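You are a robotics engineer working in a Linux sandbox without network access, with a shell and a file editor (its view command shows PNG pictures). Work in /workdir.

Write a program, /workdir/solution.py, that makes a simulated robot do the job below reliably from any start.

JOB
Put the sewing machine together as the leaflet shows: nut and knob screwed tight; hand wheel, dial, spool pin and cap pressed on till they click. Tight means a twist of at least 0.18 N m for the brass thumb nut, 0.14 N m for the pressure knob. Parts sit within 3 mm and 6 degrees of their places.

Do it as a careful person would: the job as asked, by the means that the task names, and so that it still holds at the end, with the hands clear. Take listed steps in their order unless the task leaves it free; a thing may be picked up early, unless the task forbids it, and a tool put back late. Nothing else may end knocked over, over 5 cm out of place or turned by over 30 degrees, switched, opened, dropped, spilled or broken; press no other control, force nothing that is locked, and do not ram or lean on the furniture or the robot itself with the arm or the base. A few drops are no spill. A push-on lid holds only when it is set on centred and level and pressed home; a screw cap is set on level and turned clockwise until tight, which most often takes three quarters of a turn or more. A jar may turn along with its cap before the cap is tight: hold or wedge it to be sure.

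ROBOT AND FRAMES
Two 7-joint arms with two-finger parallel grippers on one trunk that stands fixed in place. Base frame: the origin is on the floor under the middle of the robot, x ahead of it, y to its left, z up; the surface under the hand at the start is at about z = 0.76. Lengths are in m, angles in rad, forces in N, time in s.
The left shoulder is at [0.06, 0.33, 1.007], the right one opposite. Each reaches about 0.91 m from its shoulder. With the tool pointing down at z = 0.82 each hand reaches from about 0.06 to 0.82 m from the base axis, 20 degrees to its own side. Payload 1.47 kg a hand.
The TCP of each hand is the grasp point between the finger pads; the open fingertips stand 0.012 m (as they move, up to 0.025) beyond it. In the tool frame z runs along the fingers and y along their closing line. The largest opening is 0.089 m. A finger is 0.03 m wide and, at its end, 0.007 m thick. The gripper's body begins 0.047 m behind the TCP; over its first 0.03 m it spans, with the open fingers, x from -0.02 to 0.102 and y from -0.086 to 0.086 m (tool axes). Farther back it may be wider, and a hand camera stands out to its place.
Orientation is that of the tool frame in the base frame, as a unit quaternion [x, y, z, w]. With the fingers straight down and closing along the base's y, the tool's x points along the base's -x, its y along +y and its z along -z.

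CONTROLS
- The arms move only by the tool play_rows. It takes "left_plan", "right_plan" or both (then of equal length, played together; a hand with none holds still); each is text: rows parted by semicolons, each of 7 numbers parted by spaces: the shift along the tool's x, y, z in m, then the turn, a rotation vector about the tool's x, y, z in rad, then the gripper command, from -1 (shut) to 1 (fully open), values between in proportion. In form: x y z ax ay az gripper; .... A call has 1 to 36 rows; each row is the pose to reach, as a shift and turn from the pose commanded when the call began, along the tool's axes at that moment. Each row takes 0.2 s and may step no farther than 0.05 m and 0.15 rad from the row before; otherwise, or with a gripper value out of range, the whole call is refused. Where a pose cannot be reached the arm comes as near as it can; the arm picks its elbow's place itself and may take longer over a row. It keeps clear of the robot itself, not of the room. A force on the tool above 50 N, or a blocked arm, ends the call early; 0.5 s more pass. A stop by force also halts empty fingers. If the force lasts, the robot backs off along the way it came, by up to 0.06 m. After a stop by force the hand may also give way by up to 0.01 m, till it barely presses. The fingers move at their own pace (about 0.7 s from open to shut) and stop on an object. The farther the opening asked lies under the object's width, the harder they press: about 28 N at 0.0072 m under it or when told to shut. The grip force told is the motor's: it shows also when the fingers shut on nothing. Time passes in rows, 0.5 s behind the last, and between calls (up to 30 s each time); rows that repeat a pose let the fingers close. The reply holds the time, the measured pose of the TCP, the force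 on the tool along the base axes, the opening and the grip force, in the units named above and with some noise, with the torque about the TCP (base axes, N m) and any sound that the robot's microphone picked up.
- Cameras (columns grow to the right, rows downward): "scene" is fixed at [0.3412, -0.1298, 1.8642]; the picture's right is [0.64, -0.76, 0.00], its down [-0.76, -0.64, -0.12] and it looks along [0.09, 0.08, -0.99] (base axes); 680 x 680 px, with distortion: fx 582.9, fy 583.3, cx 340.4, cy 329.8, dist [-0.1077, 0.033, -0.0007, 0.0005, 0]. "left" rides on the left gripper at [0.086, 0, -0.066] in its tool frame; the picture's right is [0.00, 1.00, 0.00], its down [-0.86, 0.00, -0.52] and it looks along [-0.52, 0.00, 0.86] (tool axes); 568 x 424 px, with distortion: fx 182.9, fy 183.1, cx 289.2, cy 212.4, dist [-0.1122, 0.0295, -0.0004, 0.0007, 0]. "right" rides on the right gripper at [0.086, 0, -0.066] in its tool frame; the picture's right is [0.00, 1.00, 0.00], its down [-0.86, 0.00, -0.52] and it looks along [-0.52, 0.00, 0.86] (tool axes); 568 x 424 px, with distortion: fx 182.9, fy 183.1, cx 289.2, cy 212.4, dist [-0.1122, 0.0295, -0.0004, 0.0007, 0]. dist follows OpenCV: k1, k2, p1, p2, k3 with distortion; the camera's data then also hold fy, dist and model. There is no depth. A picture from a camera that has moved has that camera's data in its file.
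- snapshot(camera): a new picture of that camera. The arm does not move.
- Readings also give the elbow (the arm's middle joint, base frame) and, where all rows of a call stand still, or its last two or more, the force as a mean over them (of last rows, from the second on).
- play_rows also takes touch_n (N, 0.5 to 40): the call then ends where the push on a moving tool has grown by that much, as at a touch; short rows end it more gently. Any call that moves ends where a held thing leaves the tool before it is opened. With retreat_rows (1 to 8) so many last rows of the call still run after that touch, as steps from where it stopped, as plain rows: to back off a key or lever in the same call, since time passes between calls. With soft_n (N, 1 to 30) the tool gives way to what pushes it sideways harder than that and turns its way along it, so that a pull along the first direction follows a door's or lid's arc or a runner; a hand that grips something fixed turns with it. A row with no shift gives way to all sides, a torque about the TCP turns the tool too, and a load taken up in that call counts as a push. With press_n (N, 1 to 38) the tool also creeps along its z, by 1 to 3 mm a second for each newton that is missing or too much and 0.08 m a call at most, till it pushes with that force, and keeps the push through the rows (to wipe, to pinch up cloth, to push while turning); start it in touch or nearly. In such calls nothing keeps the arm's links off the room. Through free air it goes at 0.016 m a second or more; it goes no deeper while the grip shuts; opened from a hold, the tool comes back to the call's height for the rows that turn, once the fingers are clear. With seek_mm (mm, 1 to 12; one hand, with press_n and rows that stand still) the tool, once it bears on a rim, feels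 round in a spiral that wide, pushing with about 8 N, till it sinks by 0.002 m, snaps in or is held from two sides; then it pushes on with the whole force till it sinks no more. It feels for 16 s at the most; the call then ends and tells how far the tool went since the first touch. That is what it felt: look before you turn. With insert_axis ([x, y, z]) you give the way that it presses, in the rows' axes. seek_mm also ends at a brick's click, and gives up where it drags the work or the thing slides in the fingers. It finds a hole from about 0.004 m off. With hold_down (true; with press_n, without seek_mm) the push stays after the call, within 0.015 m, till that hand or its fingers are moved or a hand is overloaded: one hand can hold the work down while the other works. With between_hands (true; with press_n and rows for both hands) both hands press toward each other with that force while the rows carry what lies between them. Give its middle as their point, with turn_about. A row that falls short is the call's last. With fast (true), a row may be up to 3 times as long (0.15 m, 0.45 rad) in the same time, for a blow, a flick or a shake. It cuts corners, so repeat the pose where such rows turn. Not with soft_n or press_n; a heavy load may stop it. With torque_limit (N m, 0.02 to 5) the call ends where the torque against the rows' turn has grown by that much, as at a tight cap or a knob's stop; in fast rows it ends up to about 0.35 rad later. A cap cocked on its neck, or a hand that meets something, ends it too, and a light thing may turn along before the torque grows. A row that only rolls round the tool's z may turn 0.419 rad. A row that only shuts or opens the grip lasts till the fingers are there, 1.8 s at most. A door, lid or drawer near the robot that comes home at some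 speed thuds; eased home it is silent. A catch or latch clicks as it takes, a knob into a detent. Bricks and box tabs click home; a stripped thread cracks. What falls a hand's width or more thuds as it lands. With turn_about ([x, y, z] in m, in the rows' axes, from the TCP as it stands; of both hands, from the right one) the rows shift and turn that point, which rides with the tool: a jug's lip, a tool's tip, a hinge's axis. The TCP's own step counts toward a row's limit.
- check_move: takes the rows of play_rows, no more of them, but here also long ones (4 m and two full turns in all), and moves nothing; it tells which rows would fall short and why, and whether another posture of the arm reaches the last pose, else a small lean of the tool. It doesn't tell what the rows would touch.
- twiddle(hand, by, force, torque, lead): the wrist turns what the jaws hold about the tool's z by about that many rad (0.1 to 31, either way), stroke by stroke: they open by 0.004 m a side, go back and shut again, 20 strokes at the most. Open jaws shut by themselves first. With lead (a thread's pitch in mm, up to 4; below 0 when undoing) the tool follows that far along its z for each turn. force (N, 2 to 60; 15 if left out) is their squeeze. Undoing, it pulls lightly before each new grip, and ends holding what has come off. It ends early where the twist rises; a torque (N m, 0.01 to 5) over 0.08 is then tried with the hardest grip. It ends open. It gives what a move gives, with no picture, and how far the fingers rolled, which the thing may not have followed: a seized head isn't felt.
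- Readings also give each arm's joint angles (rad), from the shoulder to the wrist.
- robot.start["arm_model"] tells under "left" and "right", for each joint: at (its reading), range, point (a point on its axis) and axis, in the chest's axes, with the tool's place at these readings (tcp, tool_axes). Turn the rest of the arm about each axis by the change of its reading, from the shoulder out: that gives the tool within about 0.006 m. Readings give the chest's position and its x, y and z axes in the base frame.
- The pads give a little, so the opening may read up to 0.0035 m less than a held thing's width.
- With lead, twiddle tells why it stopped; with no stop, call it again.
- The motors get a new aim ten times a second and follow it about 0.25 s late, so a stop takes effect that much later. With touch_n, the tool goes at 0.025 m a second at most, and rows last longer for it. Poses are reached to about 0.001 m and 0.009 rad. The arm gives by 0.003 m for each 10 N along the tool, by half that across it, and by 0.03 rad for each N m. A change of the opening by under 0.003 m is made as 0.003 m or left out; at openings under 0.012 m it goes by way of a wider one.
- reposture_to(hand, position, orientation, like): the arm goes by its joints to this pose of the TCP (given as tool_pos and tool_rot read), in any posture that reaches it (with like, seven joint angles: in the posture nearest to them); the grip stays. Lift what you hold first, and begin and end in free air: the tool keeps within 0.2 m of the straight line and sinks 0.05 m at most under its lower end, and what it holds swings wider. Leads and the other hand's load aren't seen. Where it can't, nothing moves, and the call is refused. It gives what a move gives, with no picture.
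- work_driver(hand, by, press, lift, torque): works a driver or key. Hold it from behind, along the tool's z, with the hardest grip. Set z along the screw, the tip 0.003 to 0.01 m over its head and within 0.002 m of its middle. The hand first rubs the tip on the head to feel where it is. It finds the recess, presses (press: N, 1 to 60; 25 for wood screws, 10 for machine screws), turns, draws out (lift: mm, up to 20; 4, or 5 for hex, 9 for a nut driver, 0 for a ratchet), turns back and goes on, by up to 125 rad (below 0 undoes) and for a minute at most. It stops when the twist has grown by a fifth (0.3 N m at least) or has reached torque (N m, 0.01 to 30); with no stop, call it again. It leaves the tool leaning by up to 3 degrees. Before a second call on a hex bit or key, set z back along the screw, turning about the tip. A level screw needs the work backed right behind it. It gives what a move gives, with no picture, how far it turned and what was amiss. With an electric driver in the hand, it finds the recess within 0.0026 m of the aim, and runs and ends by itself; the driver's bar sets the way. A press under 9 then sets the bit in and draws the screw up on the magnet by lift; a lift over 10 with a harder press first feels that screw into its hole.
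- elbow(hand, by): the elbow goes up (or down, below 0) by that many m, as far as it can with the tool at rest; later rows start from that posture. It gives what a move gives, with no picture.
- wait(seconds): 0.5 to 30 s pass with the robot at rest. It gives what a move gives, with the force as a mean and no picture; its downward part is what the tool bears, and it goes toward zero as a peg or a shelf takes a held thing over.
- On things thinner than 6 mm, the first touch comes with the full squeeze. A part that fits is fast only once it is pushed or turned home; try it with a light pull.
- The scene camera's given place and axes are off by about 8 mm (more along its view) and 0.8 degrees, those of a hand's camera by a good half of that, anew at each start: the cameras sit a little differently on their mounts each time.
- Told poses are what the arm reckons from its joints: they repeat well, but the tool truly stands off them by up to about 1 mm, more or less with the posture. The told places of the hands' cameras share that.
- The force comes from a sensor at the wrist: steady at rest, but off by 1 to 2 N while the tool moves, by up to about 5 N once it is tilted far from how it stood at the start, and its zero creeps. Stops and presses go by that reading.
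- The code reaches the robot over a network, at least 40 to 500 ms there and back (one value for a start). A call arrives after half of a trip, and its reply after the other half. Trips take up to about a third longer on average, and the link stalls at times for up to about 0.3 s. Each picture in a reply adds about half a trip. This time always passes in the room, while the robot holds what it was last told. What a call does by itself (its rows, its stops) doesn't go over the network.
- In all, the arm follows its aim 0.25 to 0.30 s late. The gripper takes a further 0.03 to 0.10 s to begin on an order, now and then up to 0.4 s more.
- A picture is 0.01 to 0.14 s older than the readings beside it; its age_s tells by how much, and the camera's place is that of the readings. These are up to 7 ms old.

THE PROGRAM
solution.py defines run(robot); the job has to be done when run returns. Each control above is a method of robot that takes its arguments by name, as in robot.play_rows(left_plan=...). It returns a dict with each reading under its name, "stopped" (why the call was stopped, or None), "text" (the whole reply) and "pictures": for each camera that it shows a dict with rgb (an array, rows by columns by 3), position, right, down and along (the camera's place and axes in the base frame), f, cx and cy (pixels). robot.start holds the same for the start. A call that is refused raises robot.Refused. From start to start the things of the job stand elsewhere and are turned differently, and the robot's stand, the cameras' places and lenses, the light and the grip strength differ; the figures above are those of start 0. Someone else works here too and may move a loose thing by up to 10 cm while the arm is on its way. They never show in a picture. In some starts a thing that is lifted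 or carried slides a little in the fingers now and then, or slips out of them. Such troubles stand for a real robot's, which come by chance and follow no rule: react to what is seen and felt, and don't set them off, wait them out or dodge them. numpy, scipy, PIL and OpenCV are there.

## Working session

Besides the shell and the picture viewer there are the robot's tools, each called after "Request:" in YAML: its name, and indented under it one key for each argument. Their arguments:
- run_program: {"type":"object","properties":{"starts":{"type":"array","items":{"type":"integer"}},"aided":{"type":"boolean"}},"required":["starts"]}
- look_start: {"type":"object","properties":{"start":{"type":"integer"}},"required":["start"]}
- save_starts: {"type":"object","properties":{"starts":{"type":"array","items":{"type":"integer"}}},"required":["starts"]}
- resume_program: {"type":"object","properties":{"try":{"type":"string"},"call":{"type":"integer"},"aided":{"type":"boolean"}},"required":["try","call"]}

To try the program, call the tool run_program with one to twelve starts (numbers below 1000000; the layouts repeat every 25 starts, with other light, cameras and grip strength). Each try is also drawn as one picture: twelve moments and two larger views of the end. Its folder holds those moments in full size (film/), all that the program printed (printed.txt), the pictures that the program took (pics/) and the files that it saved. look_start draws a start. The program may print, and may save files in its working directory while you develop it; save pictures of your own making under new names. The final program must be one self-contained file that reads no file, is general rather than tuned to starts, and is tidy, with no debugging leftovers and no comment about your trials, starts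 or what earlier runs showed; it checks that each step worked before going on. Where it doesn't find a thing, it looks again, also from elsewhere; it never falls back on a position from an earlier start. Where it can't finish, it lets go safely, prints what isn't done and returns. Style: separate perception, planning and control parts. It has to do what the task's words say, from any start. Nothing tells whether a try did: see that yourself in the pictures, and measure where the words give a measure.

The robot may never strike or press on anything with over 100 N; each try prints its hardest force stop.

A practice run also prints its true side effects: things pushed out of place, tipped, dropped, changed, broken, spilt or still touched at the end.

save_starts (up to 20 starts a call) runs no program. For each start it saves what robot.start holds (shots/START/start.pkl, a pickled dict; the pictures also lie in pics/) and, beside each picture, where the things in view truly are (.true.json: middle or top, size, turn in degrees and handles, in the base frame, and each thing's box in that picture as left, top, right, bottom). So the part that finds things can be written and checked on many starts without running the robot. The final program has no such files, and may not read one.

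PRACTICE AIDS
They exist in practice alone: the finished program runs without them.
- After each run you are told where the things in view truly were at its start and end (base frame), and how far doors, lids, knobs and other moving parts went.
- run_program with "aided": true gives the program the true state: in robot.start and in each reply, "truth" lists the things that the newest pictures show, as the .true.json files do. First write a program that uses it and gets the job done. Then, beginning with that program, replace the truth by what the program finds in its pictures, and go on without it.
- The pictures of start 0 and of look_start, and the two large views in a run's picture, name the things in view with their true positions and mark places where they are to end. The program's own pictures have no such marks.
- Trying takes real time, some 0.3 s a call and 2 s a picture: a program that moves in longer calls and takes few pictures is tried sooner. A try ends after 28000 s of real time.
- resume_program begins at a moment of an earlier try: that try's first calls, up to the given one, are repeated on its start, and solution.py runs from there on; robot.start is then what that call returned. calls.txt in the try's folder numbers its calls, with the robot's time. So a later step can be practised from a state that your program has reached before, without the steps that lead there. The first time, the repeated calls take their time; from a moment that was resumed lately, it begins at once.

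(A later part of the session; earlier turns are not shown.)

Request:
run_program:
  starts: [1010,1013,1014,1015,1017,1018,1021,1022,1023,1024]

```text
start 1010: the program ran to its end; ended at 1317 s after 351 calls; force stops 0; side effects: sm arm on the floor; picture: runs/034_start1010/film.png
truly, at the start (base frame, m): feed dog middle [0.363, 0.115, 0.768], turned -63.0 degrees; bobbin case middle [0.415, 0.252, 0.773], turned -137.0 degrees; pink bobbin middle [0.674, 0.322, 0.775], turned 43.0 degrees; pink bobbin middle [0.382, 0.35, 0.766], turned 159.0 degrees; needle plate middle [0.655, 0.195, 0.785], turned -90.0 degrees; machine arm middle [0.688, -0.001, 0.834], turned -90.0 degrees; top cover middle [0.43, 0.002, 0.79], turned -90.0 degrees; needle bar middle [0.665, 0.28, 0.836], turned -90.0 degrees; felt pad middle [0.43, -0.2, 0.779], turned -90.0 degrees; pink cotton reel middle [0.567, -0.318, 0.789], turned -127.0 degrees; brass thumb nut middle [0.409, -0.13, 0.776], turned -171.0 degrees; pressure knob middle [0.521, 0.185, 0.777], turned -112.0 degrees; hand wheel middle [0.666, -0.217, 0.805], turned -180.0 degrees; tension dial middle [0.425, 0.2, 0.783], turned -90.0 degrees; spool pin middle [0.665, -0.285, 0.805], turned -90.0 degrees; spool cap middle [0.451, -0.138, 0.775], turned -169.0 degrees
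truly, at the end (base frame, m): pink bobbin middle [0.382, 0.35, 0.766], turned 159.0 degrees; needle plate middle [0.546, 0.086, 0.813], turned -90.0 degrees; machine arm middle [0.111, 0.354, 0.026], turned 155.0 degrees; top cover middle [0.43, 0.002, 0.79], turned -90.0 degrees; needle bar middle [0.665, 0.28, 0.836], turned -90.0 degrees; felt pad middle [0.43, -0.2, 0.779], turned -90.0 degrees; pink cotton reel middle [0.567, -0.318, 0.789], turned -127.0 degrees; brass thumb nut middle [0.409, -0.13, 0.776], turned -171.0 degrees; pressure knob middle [0.521, 0.185, 0.777], turned -112.0 degrees; hand wheel middle [0.666, -0.217, 0.805], turned -180.0 degrees; tension dial middle [0.425, 0.2, 0.783], turned -90.0 degrees; spool pin middle [0.665, -0.285, 0.805], turned -90.0 degrees; spool cap middle [0.451, -0.138, 0.775], turned -169.0 degrees

start 1013: the program ran to its end; ended at 2351 s after 817 calls; force stops 0; side effects: none; picture: runs/034_start1013/film.png
truly, at the start (base frame, m): feed dog middle [0.617, 0.428, 0.777], turned -5.0 degrees; bobbin case middle [0.412, 0.254, 0.773], turned -104.0 degrees; pink bobbin middle [0.418, 0.35, 0.775], turned 65.0 degrees; pink bobbin middle [0.359, 0.275, 0.766], turned -14.0 degrees; needle plate middle [0.655, 0.295, 0.785], turned -90.0 degrees; machine arm middle [0.689, 0.099, 0.834], turned -90.0 degrees; top cover middle [0.431, 0.137, 0.79], turned -91.0 degrees; needle bar middle [0.665, 0.38, 0.836], turned -90.0 degrees; felt pad middle [0.43, -0.1, 0.779], turned -90.0 degrees; pink cotton reel middle [0.611, -0.22, 0.789], turned -132.0 degrees; brass thumb nut middle [0.374, -0.059, 0.769], turned -103.0 degrees; pressure knob middle [0.7, 0.435, 0.777], turned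 -138.0 degrees; hand wheel middle [0.666, -0.118, 0.805], turned -180.0 degrees; tension dial middle [0.425, 0.3, 0.783], turned -90.0 degrees; spool pin middle [0.665, -0.185, 0.805], turned -90.0 degrees; spool cap middle [0.417, -0.008, 0.775], turned -65.0 degrees
truly, at the end (base frame, m): pink bobbin middle [0.571, 0.115, 0.943], turned -120.0 degrees; needle plate middle [0.55, 0.187, 0.813], turned -90.0 degrees; machine arm middle [0.572, 0.101, 0.874], turned -91.0 degrees; top cover middle [0.571, 0.076, 0.937], turned -91.0 degrees; needle bar middle [0.558, 0.187, 0.884], turned -93.0 degrees; felt pad middle [0.571, 0.069, 0.94], turned 73.0 degrees; pink cotton reel middle [0.57, 0.068, 0.962], turned 2.0 degrees; brass thumb nut middle [0.57, 0.016, 0.941], turned -98.0 degrees; pressure knob middle [0.588, 0.186, 0.938], turned 41.0 degrees; hand wheel middle [0.569, -0.01, 0.899], turned 179.0 degrees; tension dial middle [0.543, 0.122, 0.904], turned -91.0 degrees; spool cap middle [0.57, 0.068, 0.989], turned -66.0 degrees

start 1014: the program ran to its end; ended at 2377 s after 941 calls; force stops 0; side effects: none; picture: runs/034_start1014/film.png
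truly, at the start (base frame, m): feed dog middle [0.635, 0.46, 0.77], turned -178.0 degrees; bobbin case middle [0.704, 0.504, 0.765], turned -158.0 degrees; pink bobbin middle [0.378, 0.281, 0.771], turned 159.0 degrees; pink bobbin middle [0.374, 0.415, 0.766], turned 10.0 degrees; needle plate middle [0.753, 0.365, 0.774], turned 21.0 degrees; machine arm middle [0.689, 0.099, 0.834], turned -90.0 degrees; top cover middle [0.434, 0.048, 0.79], turned -78.0 degrees; needle bar middle [0.665, 0.38, 0.836], turned -90.0 degrees; felt pad middle [0.43, -0.1, 0.779], turned -90.0 degrees; pink cotton reel middle [0.526, -0.27, 0.772], turned -176.0 degrees; brass thumb nut middle [0.548, -0.084, 0.776], turned 152.0 degrees; pressure knob middle [0.547, 0.313, 0.777], turned 77.0 degrees; hand wheel middle [0.666, -0.118, 0.805], turned -180.0 degrees; tension dial middle [0.425, 0.3, 0.783], turned -90.0 degrees; spool pin middle [0.665, -0.185, 0.805], turned -90.0 degrees; spool cap middle [0.376, -0.096, 0.771], turned -90.0 degrees
truly, at the end (base frame, m): pink bobbin middle [0.374, 0.415, 0.766], turned 10.0 degrees; needle plate middle [0.55, 0.186, 0.813], turned -90.0 degrees; machine arm middle [0.571, 0.1, 0.874], turned -90.0 degrees; top cover middle [0.569, 0.076, 0.937], turned -90.0 degrees; needle bar middle [0.556, 0.186, 0.884], turned -91.0 degrees; felt pad middle [0.43, -0.1, 0.779], turned -90.0 degrees; pink cotton reel middle [0.526, -0.27, 0.772], turned -176.0 degrees; brass thumb nut middle [0.569, 0.016, 0.941], turned -54.0 degrees; pressure knob middle [0.585, 0.186, 0.938], turned -58.0 degrees; hand wheel middle [0.569, -0.011, 0.899], turned -180.0 degrees; tension dial middle [0.542, 0.121, 0.904], turned -90.0 degrees; spool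 pin middle [0.569, 0.068, 0.959], turned -62.0 degrees; spool cap middle [0.371, -0.098, 0.766], turned -91.0 degrees

start 1015: the program ran to its end; ended at 1966 s after 777 calls; force stops 0; side effects: none; picture: runs/034_start1015/film.png
truly, at the start (base frame, m): feed dog middle [0.606, 0.44, 0.768], turned -88.0 degrees; bobbin case middle [0.394, 0.232, 0.773], turned 79.0 degrees; pink bobbin middle [0.622, 0.345, 0.775], turned -128.0 degrees; pink bobbin middle [0.311, 0.168, 0.775], turned -44.0 degrees; needle plate middle [0.555, 0.245, 0.785], turned -90.0 degrees; machine arm middle [0.589, 0.049, 0.834], turned -90.0 degrees; top cover middle [0.325, 0.02, 0.79], turned 94.0 degrees; needle bar middle [0.565, 0.33, 0.836], turned -90.0 degrees; felt pad middle [0.33, -0.15, 0.779], turned -90.0 degrees; pink cotton reel middle [0.493, -0.27, 0.789], turned 161.0 degrees; brass thumb nut middle [0.357, -0.104, 0.776], turned 90.0 degrees; pressure knob middle [0.467, 0.279, 0.777], turned -171.0 degrees; hand wheel middle [0.566, -0.168, 0.805], turned -180.0 degrees; tension dial middle [0.325, 0.25, 0.783], turned -90.0 degrees; spool pin middle [0.565, -0.235, 0.805], turned -90.0 degrees; spool cap middle [0.27, 0.06, 0.766], turned 167.0 degrees
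truly, at the end (base frame, m): pink bobbin middle [0.469, 0.064, 0.943], turned -129.0 degrees; needle plate middle [0.449, 0.136, 0.813], turned -91.0 degrees; machine arm middle [0.47, 0.05, 0.874], turned -90.0 degrees; top cover middle [0.468, 0.026, 0.937], turned -90.0 degrees; needle bar middle [0.456, 0.136, 0.883], turned -106.0 degrees; felt pad middle [0.468, 0.018, 0.94], turned 121.0 degrees; pink cotton reel middle [0.468, 0.018, 0.962], turned 161.0 degrees; brass thumb nut middle [0.468, -0.034, 0.941], turned 109.0 degrees; pressure knob middle [0.485, 0.136, 0.938], turned 97.0 degrees; hand wheel middle [0.469, -0.061, 0.899], turned 180.0 degrees; tension dial middle [0.442, 0.071, 0.904], turned -90.0 degrees; spool cap middle [0.468, 0.018, 0.989], turned -87.0 degrees; wrist strap middle [0.576, -0.38, 0.762]

start 1017: the program ran to its end; ended at 2193 s after 852 calls; force stops 0; side effects: none; picture: runs/034_start1017/film.png
truly, at the start (base frame, m): feed dog middle [0.488, 0.319, 0.777], turned 73.0 degrees; bobbin case middle [0.645, 0.399, 0.77], turned 25.0 degrees; pink bobbin middle [0.593, 0.364, 0.775], turned 166.0 degrees; pink bobbin middle [0.612, 0.467, 0.766], turned -31.0 degrees; needle plate middle [0.605, 0.245, 0.785], turned -90.0 degrees; machine arm middle [0.639, 0.049, 0.834], turned -90.0 degrees; top cover middle [0.38, 0.052, 0.79], turned -90.0 degrees; needle bar middle [0.615, 0.33, 0.836], turned -90.0 degrees; felt pad middle [0.38, -0.15, 0.779], turned -90.0 degrees; pink cotton reel middle [0.547, -0.227, 0.789], turned 128.0 degrees; brass thumb nut middle [0.484, -0.126, 0.776], turned -87.0 degrees; pressure knob middle [0.314, 0.222, 0.768], turned 80.0 degrees; hand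 wheel middle [0.616, -0.168, 0.805], turned -180.0 degrees; tension dial middle [0.375, 0.25, 0.783], turned -90.0 degrees; spool pin middle [0.615, -0.235, 0.805], turned -90.0 degrees; spool cap middle [0.329, -0.053, 0.772], turned 29.0 degrees
truly, at the end (base frame, m): pink bobbin middle [0.517, 0.063, 0.943], turned -30.0 degrees; needle plate middle [0.497, 0.136, 0.813], turned -90.0 degrees; machine arm middle [0.519, 0.05, 0.874], turned -89.0 degrees; top cover middle [0.518, 0.025, 0.937], turned -89.0 degrees; needle bar middle [0.503, 0.136, 0.884], turned 165.0 degrees; felt pad middle [0.518, 0.017, 0.94], turned 165.0 degrees; pink cotton reel middle [0.518, 0.018, 0.962], turned 58.0 degrees; brass thumb nut middle [0.518, -0.034, 0.941], turned 39.0 degrees; pressure knob middle [0.532, 0.136, 0.938], turned 170.0 degrees; hand wheel middle [0.519, -0.061, 0.899], turned -179.0 degrees; tension dial middle [0.49, 0.071, 0.904], turned -89.0 degrees; spool cap middle [0.518, 0.017, 0.989], turned -91.0 degrees

start 1018: the program ran to its end; ended at 2089 s after 800 calls; force stops 0; side effects: none; picture: runs/034_start1018/film.png
truly, at the start (base frame, m): feed dog middle [0.584, 0.398, 0.774], turned 115.0 degrees; bobbin case middle [0.655, 0.393, 0.773], turned 51.0 degrees; pink bobbin middle [0.319, 0.125, 0.77], turned -91.0 degrees; pink bobbin middle [0.469, 0.268, 0.775], turned 175.0 degrees; needle plate middle [0.605, 0.245, 0.785], turned -90.0 degrees; machine arm middle [0.639, 0.049, 0.834], turned -90.0 degrees; top cover middle [0.325, 0.022, 0.78], turned -93.0 degrees; needle bar middle [0.615, 0.33, 0.836], turned -90.0 degrees; felt pad middle [0.38, -0.15, 0.779], turned -90.0 degrees; pink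 cotton reel middle [0.45, -0.267, 0.789], turned 52.0 degrees; brass thumb nut middle [0.336, -0.114, 0.776], turned 82.0 degrees; pressure knob middle [0.441, 0.216, 0.777], turned -107.0 degrees; hand wheel middle [0.616, -0.168, 0.805], turned -180.0 degrees; tension dial middle [0.375, 0.25, 0.783], turned -90.0 degrees; spool pin middle [0.615, -0.235, 0.805], turned -90.0 degrees; spool cap middle [0.392, -0.067, 0.775], turned 4.0 degrees
truly, at the end (base frame, m): pink bobbin middle [0.519, 0.063, 0.943], turned 79.0 degrees; needle plate middle [0.5, 0.136, 0.813], turned -90.0 degrees; machine arm middle [0.521, 0.05, 0.874], turned -90.0 degrees; top cover middle [0.519, 0.026, 0.937], turned -91.0 degrees; needle bar middle [0.506, 0.137, 0.884], turned 15.0 degrees; felt pad middle [0.519, 0.018, 0.94], turned 164.0 degrees; pink cotton reel middle [0.519, 0.018, 0.962], turned -128.0 degrees; brass thumb nut middle [0.519, -0.034, 0.941], turned 176.0 degrees; pressure knob middle [0.535, 0.136, 0.938], turned 93.0 degrees; hand wheel middle [0.519, -0.061, 0.899], turned 180.0 degrees; tension dial middle [0.492, 0.071, 0.904], turned -90.0 degrees; spool cap middle [0.519, 0.018, 0.989], turned -176.0 degrees

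start 1021: the program ran to its end; ended at 2236 s after 896 calls; force stops 0; side effects: none; picture: runs/034_start1021/film.png
truly, at the start (base frame, m): feed dog middle [0.639, 0.424, 0.772], turned -18.0 degrees; bobbin case middle [0.393, 0.3, 0.773], turned -90.0 degrees; pink bobbin middle [0.552, 0.448, 0.771], turned -55.0 degrees; pink bobbin middle [0.287, 0.252, 0.775], turned -85.0 degrees; needle plate middle [0.555, 0.295, 0.785], turned -90.0 degrees; machine arm middle [0.589, 0.099, 0.834], turned -90.0 degrees; top cover middle [0.33, 0.102, 0.79], turned -90.0 degrees; needle bar middle [0.565, 0.38, 0.836], turned -90.0 degrees; felt pad middle [0.33, -0.1, 0.779], turned -90.0 degrees; pink cotton reel middle [0.321, -0.191, 0.789], turned -25.0 degrees; brass thumb nut middle [0.27, 0.002, 0.767], turned -153.0 degrees; pressure knob middle [0.267, 0.322, 0.768], turned -28.0 degrees; hand wheel middle [0.566, -0.118, 0.805], turned -180.0 degrees; tension dial middle [0.325, 0.3, 0.783], turned -90.0 degrees; spool pin middle [0.565, -0.185, 0.805], turned -90.0 degrees; spool cap middle [0.393, -0.1, 0.775], turned -90.0 degrees
truly, at the end (base frame, m): pink bobbin middle [0.469, 0.113, 0.943], turned -54.0 degrees; needle plate middle [0.449, 0.186, 0.813], turned -90.0 degrees; machine arm middle [0.47, 0.1, 0.874], turned -90.0 degrees; top cover middle [0.469, 0.075, 0.937], turned -90.0 degrees; needle bar middle [0.456, 0.186, 0.884], turned -136.0 degrees; felt pad middle [0.469, 0.068, 0.94], turned 163.0 degrees; pink cotton reel middle [0.469, 0.068, 0.962], turned -26.0 degrees; brass thumb nut middle [0.468, 0.016, 0.941], turned 55.0 degrees; pressure knob middle [0.485, 0.186, 0.938], turned -130.0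 degrees; hand wheel middle [0.468, -0.011, 0.899], turned 180.0 degrees; tension dial middle [0.441, 0.121, 0.904], turned -90.0 degrees; spool cap middle [0.469, 0.067, 0.989], turned 165.0 degrees

start 1022: the program ran to its end; ended at 2092 s after 859 calls; force stops 0; side effects: none; picture: runs/034_start1022/film.png
truly, at the start (base frame, m): feed dog middle [0.418, 0.187, 0.777], turned 102.0 degrees; bobbin case middle [0.515, 0.203, 0.773], turned -179.0 degrees; pink bobbin middle [0.312, 0.217, 0.766], turned -86.0 degrees; pink bobbin middle [0.653, 0.301, 0.766], turned 2.0 degrees; needle plate middle [0.605, 0.145, 0.785], turned -90.0 degrees; machine arm middle [0.638, -0.051, 0.834], turned -90.0 degrees; top cover middle [0.327, -0.198, 0.781], turned 96.0 degrees; needle bar middle [0.615, 0.23, 0.836], turned -90.0 degrees; felt pad middle [0.38, -0.25, 0.779], turned -90.0 degrees; pink cotton reel middle [0.386, -0.428, 0.772], turned 0.0 degrees; brass thumb nut middle [0.534, -0.255, 0.776], turned 165.0 degrees; pressure knob middle [0.338, 0.275, 0.777], turned -86.0 degrees; hand wheel middle [0.616, -0.268, 0.805], turned 180.0 degrees; tension dial middle [0.375, 0.15, 0.783], turned -90.0 degrees; spool pin middle [0.615, -0.335, 0.805], turned -90.0 degrees; spool cap middle [0.41, -0.144, 0.775], turned 81.0 degrees
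truly, at the end (base frame, m): pink bobbin middle [0.52, -0.037, 0.943], turned 93.0 degrees; needle plate middle [0.499, 0.035, 0.813], turned -90.0 degrees; machine arm middle [0.521, -0.051, 0.874], turned -90.0 degrees; top cover middle [0.52, -0.075, 0.937], turned -90.0 degrees; needle bar middle [0.506, 0.035, 0.884], turned -61.0 degrees; felt pad middle [0.52, -0.083, 0.94], turned -165.0 degrees; pink cotton reel middle [0.52, -0.083, 0.962], turned -178.0 degrees; brass thumb nut middle [0.519, -0.135, 0.941], turned -165.0 degrees; pressure knob middle [0.535, 0.035, 0.938], turned -68.0 degrees; hand wheel middle [0.519, -0.162, 0.899], turned 180.0 degrees; tension dial middle [0.492, -0.03, 0.904], turned -90.0 degrees; spool pin middle [0.52, -0.083, 0.959], turned -135.0 degrees; spool cap middle [0.52, -0.083, 0.989], turned -40.0 degrees

start 1023: the program ran to its end; ended at 2405 s after 914 calls; force stops 0; side effects: none; picture: runs/034_start1023/film.png
truly, at the start (base frame, m): feed dog middle [0.589, 0.219, 0.777], turned 118.0 degrees; bobbin case middle [0.391, 0.154, 0.773], turned 86.0 degrees; pink bobbin middle [0.622, 0.442, 0.766], turned -173.0 degrees; pink bobbin middle [0.373, 0.202, 0.766], turned 32.0 degrees; needle plate middle [0.765, 0.267, 0.768], turned 6.0 degrees; machine arm middle [0.688, -0.001, 0.834], turned -90.0 degrees; top cover middle [0.43, 0.002, 0.79], turned -90.0 degrees; needle bar middle [0.665, 0.28, 0.836], turned -90.0 degrees; felt pad middle [0.43, -0.2, 0.779], turned -90.0 degrees; pink cotton reel middle [0.39, -0.289, 0.789], turned -45.0 degrees; brass thumb nut middle [0.502, -0.167, 0.776], turned 59.0 degrees; pressure knob middle [0.539, 0.166, 0.777], turned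 -123.0 degrees; hand wheel middle [0.666, -0.218, 0.805], turned -180.0 degrees; tension dial middle [0.425, 0.2, 0.783], turned -90.0 degrees; spool pin middle [0.665, -0.285, 0.805], turned -90.0 degrees; spool cap middle [0.36, -0.062, 0.766], turned -90.0 degrees
truly, at the end (base frame, m): pink bobbin middle [0.57, 0.015, 0.943], turned -173.0 degrees; needle plate middle [0.549, 0.087, 0.813], turned -90.0 degrees; machine arm middle [0.571, 0.002, 0.874], turned -90.0 degrees; top cover middle [0.57, -0.023, 0.937], turned -90.0 degrees; needle bar middle [0.556, 0.088, 0.884], turned -90.0 degrees; felt pad middle [0.57, -0.03, 0.94], turned -122.0 degrees; pink cotton reel middle [0.57, -0.03, 0.962], turned 59.0 degrees; brass thumb nut middle [0.569, -0.082, 0.941], turned -14.0 degrees; pressure knob middle [0.586, 0.088, 0.938], turned 118.0 degrees; hand wheel middle [0.569, -0.109, 0.899], turned 180.0 degrees; tension dial middle [0.542, 0.023, 0.904], turned -90.0 degrees; spool pin middle [0.57, -0.031, 0.959], turned -60.0 degrees; spool cap middle [0.57, -0.031, 0.989], turned 44.0 degrees

start 1024: the program ran to its end; ended at 1992 s after 821 calls; force stops 0; side effects: none; picture: runs/034_start1024/film.png
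truly, at the start (base frame, m): feed dog middle [0.585, 0.256, 0.777], turned 165.0 degrees; bobbin case middle [0.674, 0.347, 0.77], turned -56.0 degrees; pink bobbin middle [0.534, 0.266, 0.775], turned 54.0 degrees; pink bobbin middle [0.358, 0.119, 0.766], turned 69.0 degrees; needle plate middle [0.655, 0.195, 0.785], turned -90.0 degrees; machine arm middle [0.688, -0.001, 0.834], turned -90.0 degrees; top cover middle [0.43, 0.002, 0.79], turned -90.0 degrees; needle bar middle [0.665, 0.28, 0.836], turned -90.0 degrees; felt pad middle [0.43, -0.2, 0.779], turned -90.0 degrees; pink cotton reel middle [0.557, -0.297, 0.789], turned 63.0 degrees; brass thumb nut middle [0.433, -0.144, 0.776], turned 66.0 degrees; pressure knob middle [0.371, 0.286, 0.768], turned -78.0 degrees; hand wheel middle [0.666, -0.218, 0.805], turned -180.0 degrees; tension dial middle [0.425, 0.2, 0.783], turned -90.0 degrees; spool pin middle [0.665, -0.285, 0.805], turned -90.0 degrees; spool cap middle [0.375, -0.195, 0.771], turned 10.0 degrees
truly, at the end (base frame, m): pink bobbin middle [0.57, 0.013, 0.943], turned -96.0 degrees; needle plate middle [0.55, 0.086, 0.813], turned -91.0 degrees; machine arm middle [0.571, 0.0, 0.874], turned -90.0 degrees; top cover middle [0.569, -0.024, 0.937], turned -90.0 degrees; needle bar middle [0.557, 0.085, 0.884], turned -90.0 degrees; felt pad middle [0.57, -0.033, 0.94], turned 75.0 degrees; pink cotton reel middle [0.569, -0.032, 0.962], turned -103.0 degrees; brass thumb nut middle [0.569, -0.084, 0.941], turned -160.0 degrees; pressure knob middle [0.586, 0.086, 0.938], turned 13.0 degrees; hand wheel middle [0.569, -0.111, 0.899], turned 180.0 degrees; tension dial middle [0.542, 0.021, 0.904], turned -90.0 degrees; spool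 pin middle [0.569, -0.032, 0.959], turned 3.0 degrees; spool cap middle [0.569, -0.032, 0.989], turned -49.0 degrees
```

```bash
cd /workdir/runs; for d in 034_start*; do echo "== $d"; grep -a "TROUBLE\|ALL DONE\|GAVE\|Error" $d/printed.txt | cut -c1-160;  awk '/^#/{n=$1} /^heard/{printf "%s %s %s; ", n,$2,$3}' $d/trace.txt; echo; done; cat ../dev/pr.sh ../dev/tr.sh
```

```text
== 034_start1010
[188 t533 c385] TROUBLE needle plate the fingers did not close on it
[234 t675 c428] TROUBLE machine arm it slipped out of the fingers
[295 t974 c1001] TROUBLE machine arm it was not found
[349 t1280 c1467] TROUBLE machine arm it was not found
#238 thud, thud,; 
== 034_start1013
[815 t2323 c432] ALL DONE
#389 snap ; #442 snap ; #526 snap ; #759 snap ; 
== 034_start1014
[151 t400 c255] TROUBLE lower bobbin the fingers did not close on it
[719 t1830 c468] TROUBLE winder bobbin the fingers did not close on it
[744 t1896 c485] TROUBLE winder bobbin the fingers did not close on it
[761 t1939 c491] TROUBLE winder bobbin the fingers did not close on it
[781 t1991 c499] TROUBLE winder bobbin the fingers did not close on it
[801 t2041 c504] TROUBLE winder bobbin the fingers did not close on it
[819 t2078 c510] TROUBLE winder bobbin the fingers did not close on it
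[839 t2125 c516] TROUBLE winder bobbin the fingers did not close on it
[859 t2178 c523] TROUBLE winder bobbin the fingers did not close on it
[879 t2229 c530] TROUBLE winder bobbin the fingers did not close on it
[898 t2275 c536] TROUBLE winder bobbin the fingers did not close on it
[917 t2320 c543] TROUBLE winder bobbin the fingers did not close on it
[936 t2363 c549] TROUBLE winder bobbin the fingers did not close on it
#548 snap ; #599 snap ; #684 snap ; 
== 034_start1015
[775 t1952 c328] ALL DONE
#369 snap ; #421 snap ; #502 snap ; #731 snap ; 
== 034_start1017
[690 t1863 c283] TROUBLE cotton reel it slipped out of the fingers
[851 t2181 c330] ALL DONE
#423 snap ; #474 snap ; #557 snap ; #690 thud ; #808 snap ; 
== 034_start1018
[799 t2078 c402] ALL DONE
#365 snap ; #417 snap ; #499 snap ; #754 snap ; 
== 034_start1021
[256 t622 c190] TROUBLE brass thumb nut it has moved
[894 t2219 c351] ALL DONE
#464 snap ; #515 snap ; #603 snap ; #848 snap ; 
== 034_start1022
[314 t918 c357] TROUBLE pressure knob it slipped out of the fingers
[857 t2080 c506] ALL DONE
#417 snap ; #473 snap ; #555 snap ; #813 snap ; 
== 034_start1023
[912 t2391 c324] ALL DONE
#417 snap ; #501 snap ; #596 snap ; #867 snap ; 
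== 034_start1024
[819 t1979 c396] ALL DONE
#414 snap ; #469 snap ; #552 snap ; #777 snap ; 
#!/bin/bash
# pr.sh run_start from to [exclude]
grep -v '^$' /workdir/runs/$1/printed.txt | awk -v a=$2 -v b=$3 '{if(substr($0,1,1)=="["){n=substr($1,2)+0}} n>=a&&n<=b' | grep -v "${4:-unload}" | sed 's/  */ /g; s/ t[0-9]* c[0-9]*\]/]/; s/true tilt/tt/; s/\[ /[/g' | cut -c1-${5:-170}
#!/bin/bash
# tr.sh run side from to
f=$(ls -d /workdir/runs/$1*)/trace.txt; o=right; [ $2 = right ] && o=left
grep -v "^$o\|^chest\|elbow:\|joint angles\|joints allow\|^$\|_rot:" $f | awk -v a=$3 -v b=$4 '/^#/{n=substr($1,2)+0; if(n>=a&&n<=b) printf "\n"} n>=a&&n<=b{printf "%s | ",$0}' | sed "s/$2_//g" | cut -c1-${5:-700}; echo
```

```bash
cd /workdir/runs; grep -an "machine arm" 034_start1010/printed.txt | cut -c1-200 | head -20; ls 034_start1010 034_start1014 | tr '\n' ' '; sed -n 283,340p ../dev/p5_job.py
```

```text
8:[56 t143 c30] rack machine arm 0.71 2798.68 [-0.3  0.3 -0.4  0.  -0.2  0.2]
130:[218 t627 c420] ===== machine arm
131:[222 t641 c421] examine machine arm 2 0.74 0.77 0.92 1968.04 at [687.8  -3.  830.5] tilt 0.4
132:[222 t641 c421] misplacement machine arm [120.31  -0.19 -40.51] 0.43
133:[222 t641 c421] misplacement machine arm [120.31  -0.19 -40.51] 0.43
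140:[234 t675 c428] TROUBLE machine arm it slipped out of the fingers
141:Setback with the machine arm: it slipped out of the fingers.
145:[243 t691 c460] examine machine arm 3 0.2 0.21 0.41 2577.5 at [530.7  -4.6 892.8] tilt 15.8
148:[250 t736 c520] examine machine arm 3 0.1 0.21 0.13 3019.43 at [573.1 -10.6 878.7] tilt 5.6
149:[256 t776 c546] examine machine arm 3 0.07 0.22 0.02 3012.1 at [688.9   0.4 832.9] tilt 1.1
154:[295 t974 c1001] TROUBLE machine arm it was not found
155:Setback with the machine arm: it was not found.
159:[302 t1020 c1034] examine machine arm 3 0.07 0.14 0.17 2832.75 at [562.6   2.  865.8] tilt 2.3
160:[309 t1067 c1063] examine machine arm 3 0.08 0.22 0.03 2823.83 at [689.8  -4.9 829.5] tilt 0.6
165:[349 t1280 c1467] TROUBLE machine arm it was not found
166:Setback with the machine arm: it was not found.
176:<run_path>.Trouble: machine arm: it was not found
034_start1010: calls.txt film film.png pics printed.txt solution.py state_123.pkl state_152.pkl state_190.pkl state_218.pkl state_235.pkl state_295.pkl state_56.pkl state_83.pkl trace.txt views.bin views.pkl  034_start1014: calls.txt film film.png pics printed.txt solution.py state_136.pkl state_153.pkl state_201.pkl state_249.pkl state_278.pkl state_407.pkl state_449.pkl state_488.pkl state_516.pkl state_55.pkl state_561.pkl state_641.pkl state_697.pkl state_721.pkl state_746.pkl state_763.pkl state_783.pkl state_803.pkl state_821.pkl state_83.pkl state_841.pkl state_861.pkl state_881.pkl state_900.pkl state_919.pkl state_938.pkl trace.txt views.bin views.pkl         pose = revised(part, pose, match, [view], others)
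        pictured = pose if well_seen(part) else settle_load(part, hand.pose, pose, view, others).pose
        hand.grip, hand.pictured_grip = inverse(hand.pose) @ pose, inverse(hand.pose) @ pictured
        hand.load, hand.held_width, part.pose = part, hand.width, None

    def lift(self, hand, stroke):
        goal = shifted(hand.aim, stroke)
        if hand.feel(goal, 25.0, 5 * MM):
            self.let_go(hand, hand.width + 0.006)
            raise Trouble("it is stuck")
        self.check_load(hand)

    def check_load(self, hand):
        """Looks at how the part now sits in the fingers."""
        part, view = hand.load, hand.look()
        others = self.world.solids().near(hand.pose[:3, 3], 0.3)
        match = follow_load(part, hand.pose, hand.pictured_grip, view, others)
        debug("load", hand.width / MM, match.grade, match.length, mmdeg(difference(inverse(hand.pose) @ match.pose, hand.pictured_grip)), truth(part, match.pose))
        pictured = inverse(hand.pose) @ revised(part, hand.pose @ hand.pictured_grip, match, [view], others)
        hand.grip, hand.pictured_grip = pictured @ inverse(hand.pictured_grip) @ hand.grip, pictured
        debug("   now", truth(part, hand.pose @ hand.grip))
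        return view

    def let_go(self, hand, opening):
        """Opens the fingers and draws them off what they held."""
        if hand.load:
            hand.load.pose, hand.load = hand.pose @ hand.grip, None
        hand.open(opening)
        hand.move(shifted(hand.aim, way_out(hand.aim) * 0.03), 0.4)

    def put_down(self, hand, pose, opening, height=0.025):
        """Lowers the held part till it stands in that pose, and lets go."""
        hand.go(shifted(pose, Z * height) @ inverse(hand.grip), self.world.solids())
        self.check_load(hand)
        tool = pose @ inverse(hand.grip)
        hand.move(shifted(tool, Z * (height - 0.017)))
        hand.feel(shifted(tool, -Z * 0.006), 2.5, 1.5 * MM)
        self.let_go(hand, opening)

    # --- fitting a part ---

    def line_up(self, part, transfer):
        """Carries the part to just before its place.  Returns the tool's pose with the part home."""
        world, hand = self.world, transfer.hand
        axis = world.goal(part)[:3, 2]
        hand.go(shifted(transfer.end, axis * (part.depth + 0.012)) @ inverse(hand.grip), world.solids())
        view = self.check_load(hand)
        base = "machine arm" if "machine arm" in world.carriers(part) else "bed"
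        match = follow_assembly(world, base, [view], slack((0.7, 0.7, 0.1), 0.01), part.shape.solids.at(hand.pose @ hand.grip))
        debug("machine", base, match.grade, match.length, mmdeg(difference(match.pose, world.pose(base))))
        seen = match.pose @ inverse(world.pose(base)) if match.grade > FAINT else np.eye(4)
        home = seen @ transfer.end @ inverse(hand.grip)
        if match.grade > PLAUSIBLE and np.linalg.norm((seen @ transfer.end - transfer.end)[:3, 3]) > 2.5 * MM:
            world.move("bed", seen @ world.pose("bed"))
            transfer.end = seen @ transfer.end
        hand.trim(shifted(home, axis * (part.depth + 0.004)))
        return home
```

```bash
cd /workdir/dev; ./pr.sh 034_start1010 218 243 XXXX 200; ./tr.sh 034_start1010 left 227 240 520; echo; ./pr.sh 034_start1014 697 765 XXXX 200
```

```text
[218] examine needle plate 3 0.69 0.67 0.97 1838.28 at [547. 83.7 810. ] tilt 0.0
[218] misplacement needle plate [-0.64 0.61 0.46] 0.14
[218] misplacement needle plate [-0.64 0.61 0.46] 0.14
[218] == checkpoint needle plate
[218] ===== machine arm
[222] examine machine arm 2 0.74 0.77 0.92 1968.04 at [687.8 -3. 830.5] tilt 0.4
[222] misplacement machine arm [120.31 -0.19 -40.51] 0.43
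[222] misplacement machine arm [120.31 -0.19 -40.51] 0.43
[222] plan left True False 2.69 [0. 78.19 104.48] [-5.89 -5.89 -89.86]
[226] hover 0.73 1010.04 [-0.4 0.3 0.1 0.1 -0. -0.1] at [687.5 -2.8 830.6] tilt 0.4
[230] shut 44.0 44.4 [0.41 0.49 0.05] [0.2 0.9 0.7 -0. -0.1 0.2] 28.2
[231] gripped 0.67 810.42 [-0.1 -0. 0.1 0. 0. -0. ] at [687.7 -2.9 830.8] tilt 0.4
[233] load 44.0 0.22 838.56 [-0.6 -0. -0.7 -0.6 -0.3 0.6] at [688.4 -4.5 864.5] tilt 0.8
[233] now at [688.4 -4.3 864.2] tilt 0.2
[234] TROUBLE machine arm it slipped out of the fingers
Setback with the machine arm: it slipped out of the fingers.
[235] == checkpoint recovered
[238] short landing [0.7 1.5 -3.9 0.3 0.5 0.1] [0.5 0.1 0. ]
[240] refresh bed 0.6 1308.36 [-0.2 0.1 0. 0. 0. -0. ] False
[243] examine machine arm 3 0.2 0.21 0.41 2577.5 at [530.7 -4.6 892.8] tilt 15.8
[243] search None [0.16 0.16]

#227 play_rows {'plan': '2 rows .. 0.00111 -0.00004 0.00975 0.00026 -0.00068 0.00378 0.31236'} | t: 659.6 | tool_pos: [0.6872, -0.0059, 0.898] | force: [0.5, 0.3, 0.0] | torque: [-0.04, 0.08, -0.03] | grip_width: 0.058 | grasp_force: 0.0 | 
#228 play_rows {'plan': '9 rows .. 0.00324 0.00000 0.02479 0.00000 0.00000 0.00000 0.31236', 'touch_n': 4.0} | t: 662.2 | tool_pos: [0.6873, -0.0059, 0.8738] | force: [0.3, 0.5, -0.2] | torque: [-0.07, 0.04, -0.02] | grip_width: 0.058 | grasp_force: 0.1 | 
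#229 play_rows {'plan': '2 rows .. 0.00000 0.00000 0.00000 0.00000 0.00000 0.00000 0.31236'} | t: 663.4 | tool_pos: [0.6872, -0.0058, 0.8737] | force: [0.3, 0.3, -0.2] | mean force: [0.41, 0.48, 0.02] | torque: [-0.05, 0.04, -0.03] | grip_width: 0.058 | grasp_force: 0.1 | 
#230 play_rows {'plan': '3 rows .. 0.00000 0.00000 0.00000 0.00000 0.00000 0.00000 -1.00000'} | t: 665.2 | tool_pos: [0.6873, -0.0057, 0.8737] | force: [0.6, 0.3, 0.0] | mean force: [0.41, 0.49, 0.05] | torque: [-0.04, 0.11, -0.04] | grip_width: 0.044 | grasp_force: 28.2 | 
#231 snapshot {'camera': 'left'} | 
#232 play_rows {'plan': '7 rows .. -0.00392 -0.00020 -0.03013 0.00000 0.00000 0.00000 -1.00000', 'touch_n': 25.0} | t: 668.5 | tool_pos: [0.6875, -0.0069, 0.907] | force: [0.5, -0.6, 2.7] | torque: [-0.06, -0.02, -0.13] | grip_width: 0.044 | grasp_force: 28.3 | 
#233 snapshot {'camera': 'left'} | 
#234 play_rows {'plan': '16 rows .. -0.02060 -0.12059 -0.15690 -0.00147 0.00318 -0.01097 -1.00000'} | t: 674.9 | tool_pos: [0.5696, 0.0001, 1.0698] | force: [0.2, -0.3, 0.1] | torque: [0.03, 0.03, -0.02] | grip_width: 0.0 | grasp_force: 22.4 | stopped in row 15 (left hand): the held thing left the tool; the commanded pose is now the measured one | 
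#235 play_rows {'plan': '4 rows .. 0.00000 0.00000 0.00000 0.00000 0.00000 0.00000 -0.82022'} | t: 676.7 | tool_pos: [0.5701, 0.0008, 1.0697] | force: [0.5, 0.2, 0.0] | mean force: [0.29, 0.18, 0.04] | torque: [-0.03, 0.06, -0.02] | grip_width: 0.0081 | grasp_force: 0.0 | 
#236 play_rows {'plan': '4 rows .. -0.01282 -0.04178 0.01237 -0.00990 0.12307 0.00566 -0.82022'} | t: 678.4 | tool_pos: [0.5271, -0.015, 1.0629] | force: [-0.4, -1.3, 5.2] | torque: [-0.05, 0.03, -0.03] | grip_width: 0.0081 | grasp_force: 0.1 | 
#237 snapshot {'camera': 'left'} | 
#238 play_rows {'plan': '8 rows .. 0.09246 0.10205 0.06294 0.06722 -0.31121 0.38858 -0.82022'} | t: 681.4 | tool_pos: [0.6302, 0.079, 0.9967] | force: [0.5, 0.1, 0.0] | torque: [-0.01, 0.07, -0.04] | grip_width: 0.0081 | grasp_force: 0.1 | heard: thud, thud, thud | 
#239 play_rows {'plan': '2 rows .. -0.00278 -0.00011 -0.00323 -0.00800 -0.00102 0.00479 -0.82022', 'touch_n': 10} | t: 682.6 | tool_pos: [0.6293, 0.078, 1.0004] | force: [0.5, 0.5, -0.2] | torque: [-0.06, 0.07, -0.03] | grip_width: 0.0081 | grasp_force: 0.0 | 
#240 snapshot {'camera': 'left'} | 


[697] refresh bed 0.78 3620.89 [0.6 1. 0.1 -0. -0. -0.1] False
[697] refresh machine arm 0.73 2587.55 [-0.2 0. 0.2 0. -0. 0. ] at [569.1 98.8 874.9] tilt 0.1
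[697] refresh top cover 0.77 1802.75 [0. -0. -0. 0. -0. -0.] at [569.2 74.8 938.3] tilt 0.1
[697] swing -0.44
[697] examine hand wheel 2 0.79 0.7 0.99 1241.82 at [569.2 -11.9 899.3] tilt 90.0
[697] misplacement hand wheel [0.52 -0.01 -0.02] 0.25
[697] misplacement hand wheel [0.52 -0.01 -0.02] 0.25
[697] == checkpoint hand wheel
[697] ===== winder bobbin
[697] search None []
[705] search right [0.53 0.35 0.35 0.34 0.31 0.29 0.21]
[712] examine winder bobbin 3 0.56 0.57 0.59 428.06 at [375.2 -96.6 770.2] tilt 26.8
[712] misplacement winder bobbin [-194.19 -209.5 -173.22] 26.86
[712] misplacement winder bobbin [-194.19 -209.5 -173.22] 26.86
[712] plan right True False 2.14 [0.87 0. 29.05] [0. 22.5 0. ]
[715] hover 0.45 127.26 [-0.7 -1.1 0. -0. 0. -0. ] at [374.5 -97.7 770.2] tilt 26.8
[719] shut 24.1 20.2 [-0.4 -0.2 -0.66] [0.4 0.1 -0. 0. -0.3 -0.1] 27.9
[719] TROUBLE winder bobbin the fingers did not close on it
Setback with the winder bobbin: the fingers did not close on it.
[721] == checkpoint recovered
[728] examine winder bobbin 3 0.55 0.48 0.71 414.2 at [375. -98.2 770. ] tilt 25.9
[728] search None [0.55 0.37 0.16]
[734] examine winder bobbin 3 0.57 0.53 0.7 426.84 at [374.8 -98.1 770. ] tilt 25.7
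[734] misplacement winder bobbin [-194.66 -210.95 -173.4 ] 25.76
[734] misplacement winder bobbin [-194.66 -210.95 -173.4 ] 25.76
[734] plan left True False 3.55 [-1.69 0. -18.66] [0. 165. 0.]
[740] hover 0.53 116.79 [0. -0.2 -0. -0. -0. -0. ] at [374.8 -98.3 770. ] tilt 154.3
[744] shut 24.1 20.2 [0.6 -0.43 -0.2 ] [0. 0.4 -0.3 0.4 0.1 -0.2] 28.6
[744] TROUBLE winder bobbin the fingers did not close on it
Setback with the winder bobbin: the fingers did not close on it.
[746] == checkpoint recovered
[753] examine winder bobbin 3 0.58 0.54 0.7 422.14 at [375. -98.3 770.1] tilt 26.4
[753] misplacement winder bobbin [-194.44 -211.14 -173.31] 26.4
[753] misplacement winder bobbin [-194.44 -211.14 -173.31] 26.4
[753] plan right True False 4.94 [6.69 0. -19. ] [0. 165. 0.]
[757] hover 0.53 108.06 [0.1 -0. 0. 0. 0. 0. ] at [375.1 -98.3 770.1] tilt 153.6
[761] shut 24.1 20.2 [-0.47 -0.24 -0.94] [0.3 -0.2 0.3 0.5 0. 0. ] 28.6
[761] TROUBLE winder bobbin the fingers did not close on it
Setback with the winder bobbin: the fingers did not close on it.
[763] == checkpoint recovered
```

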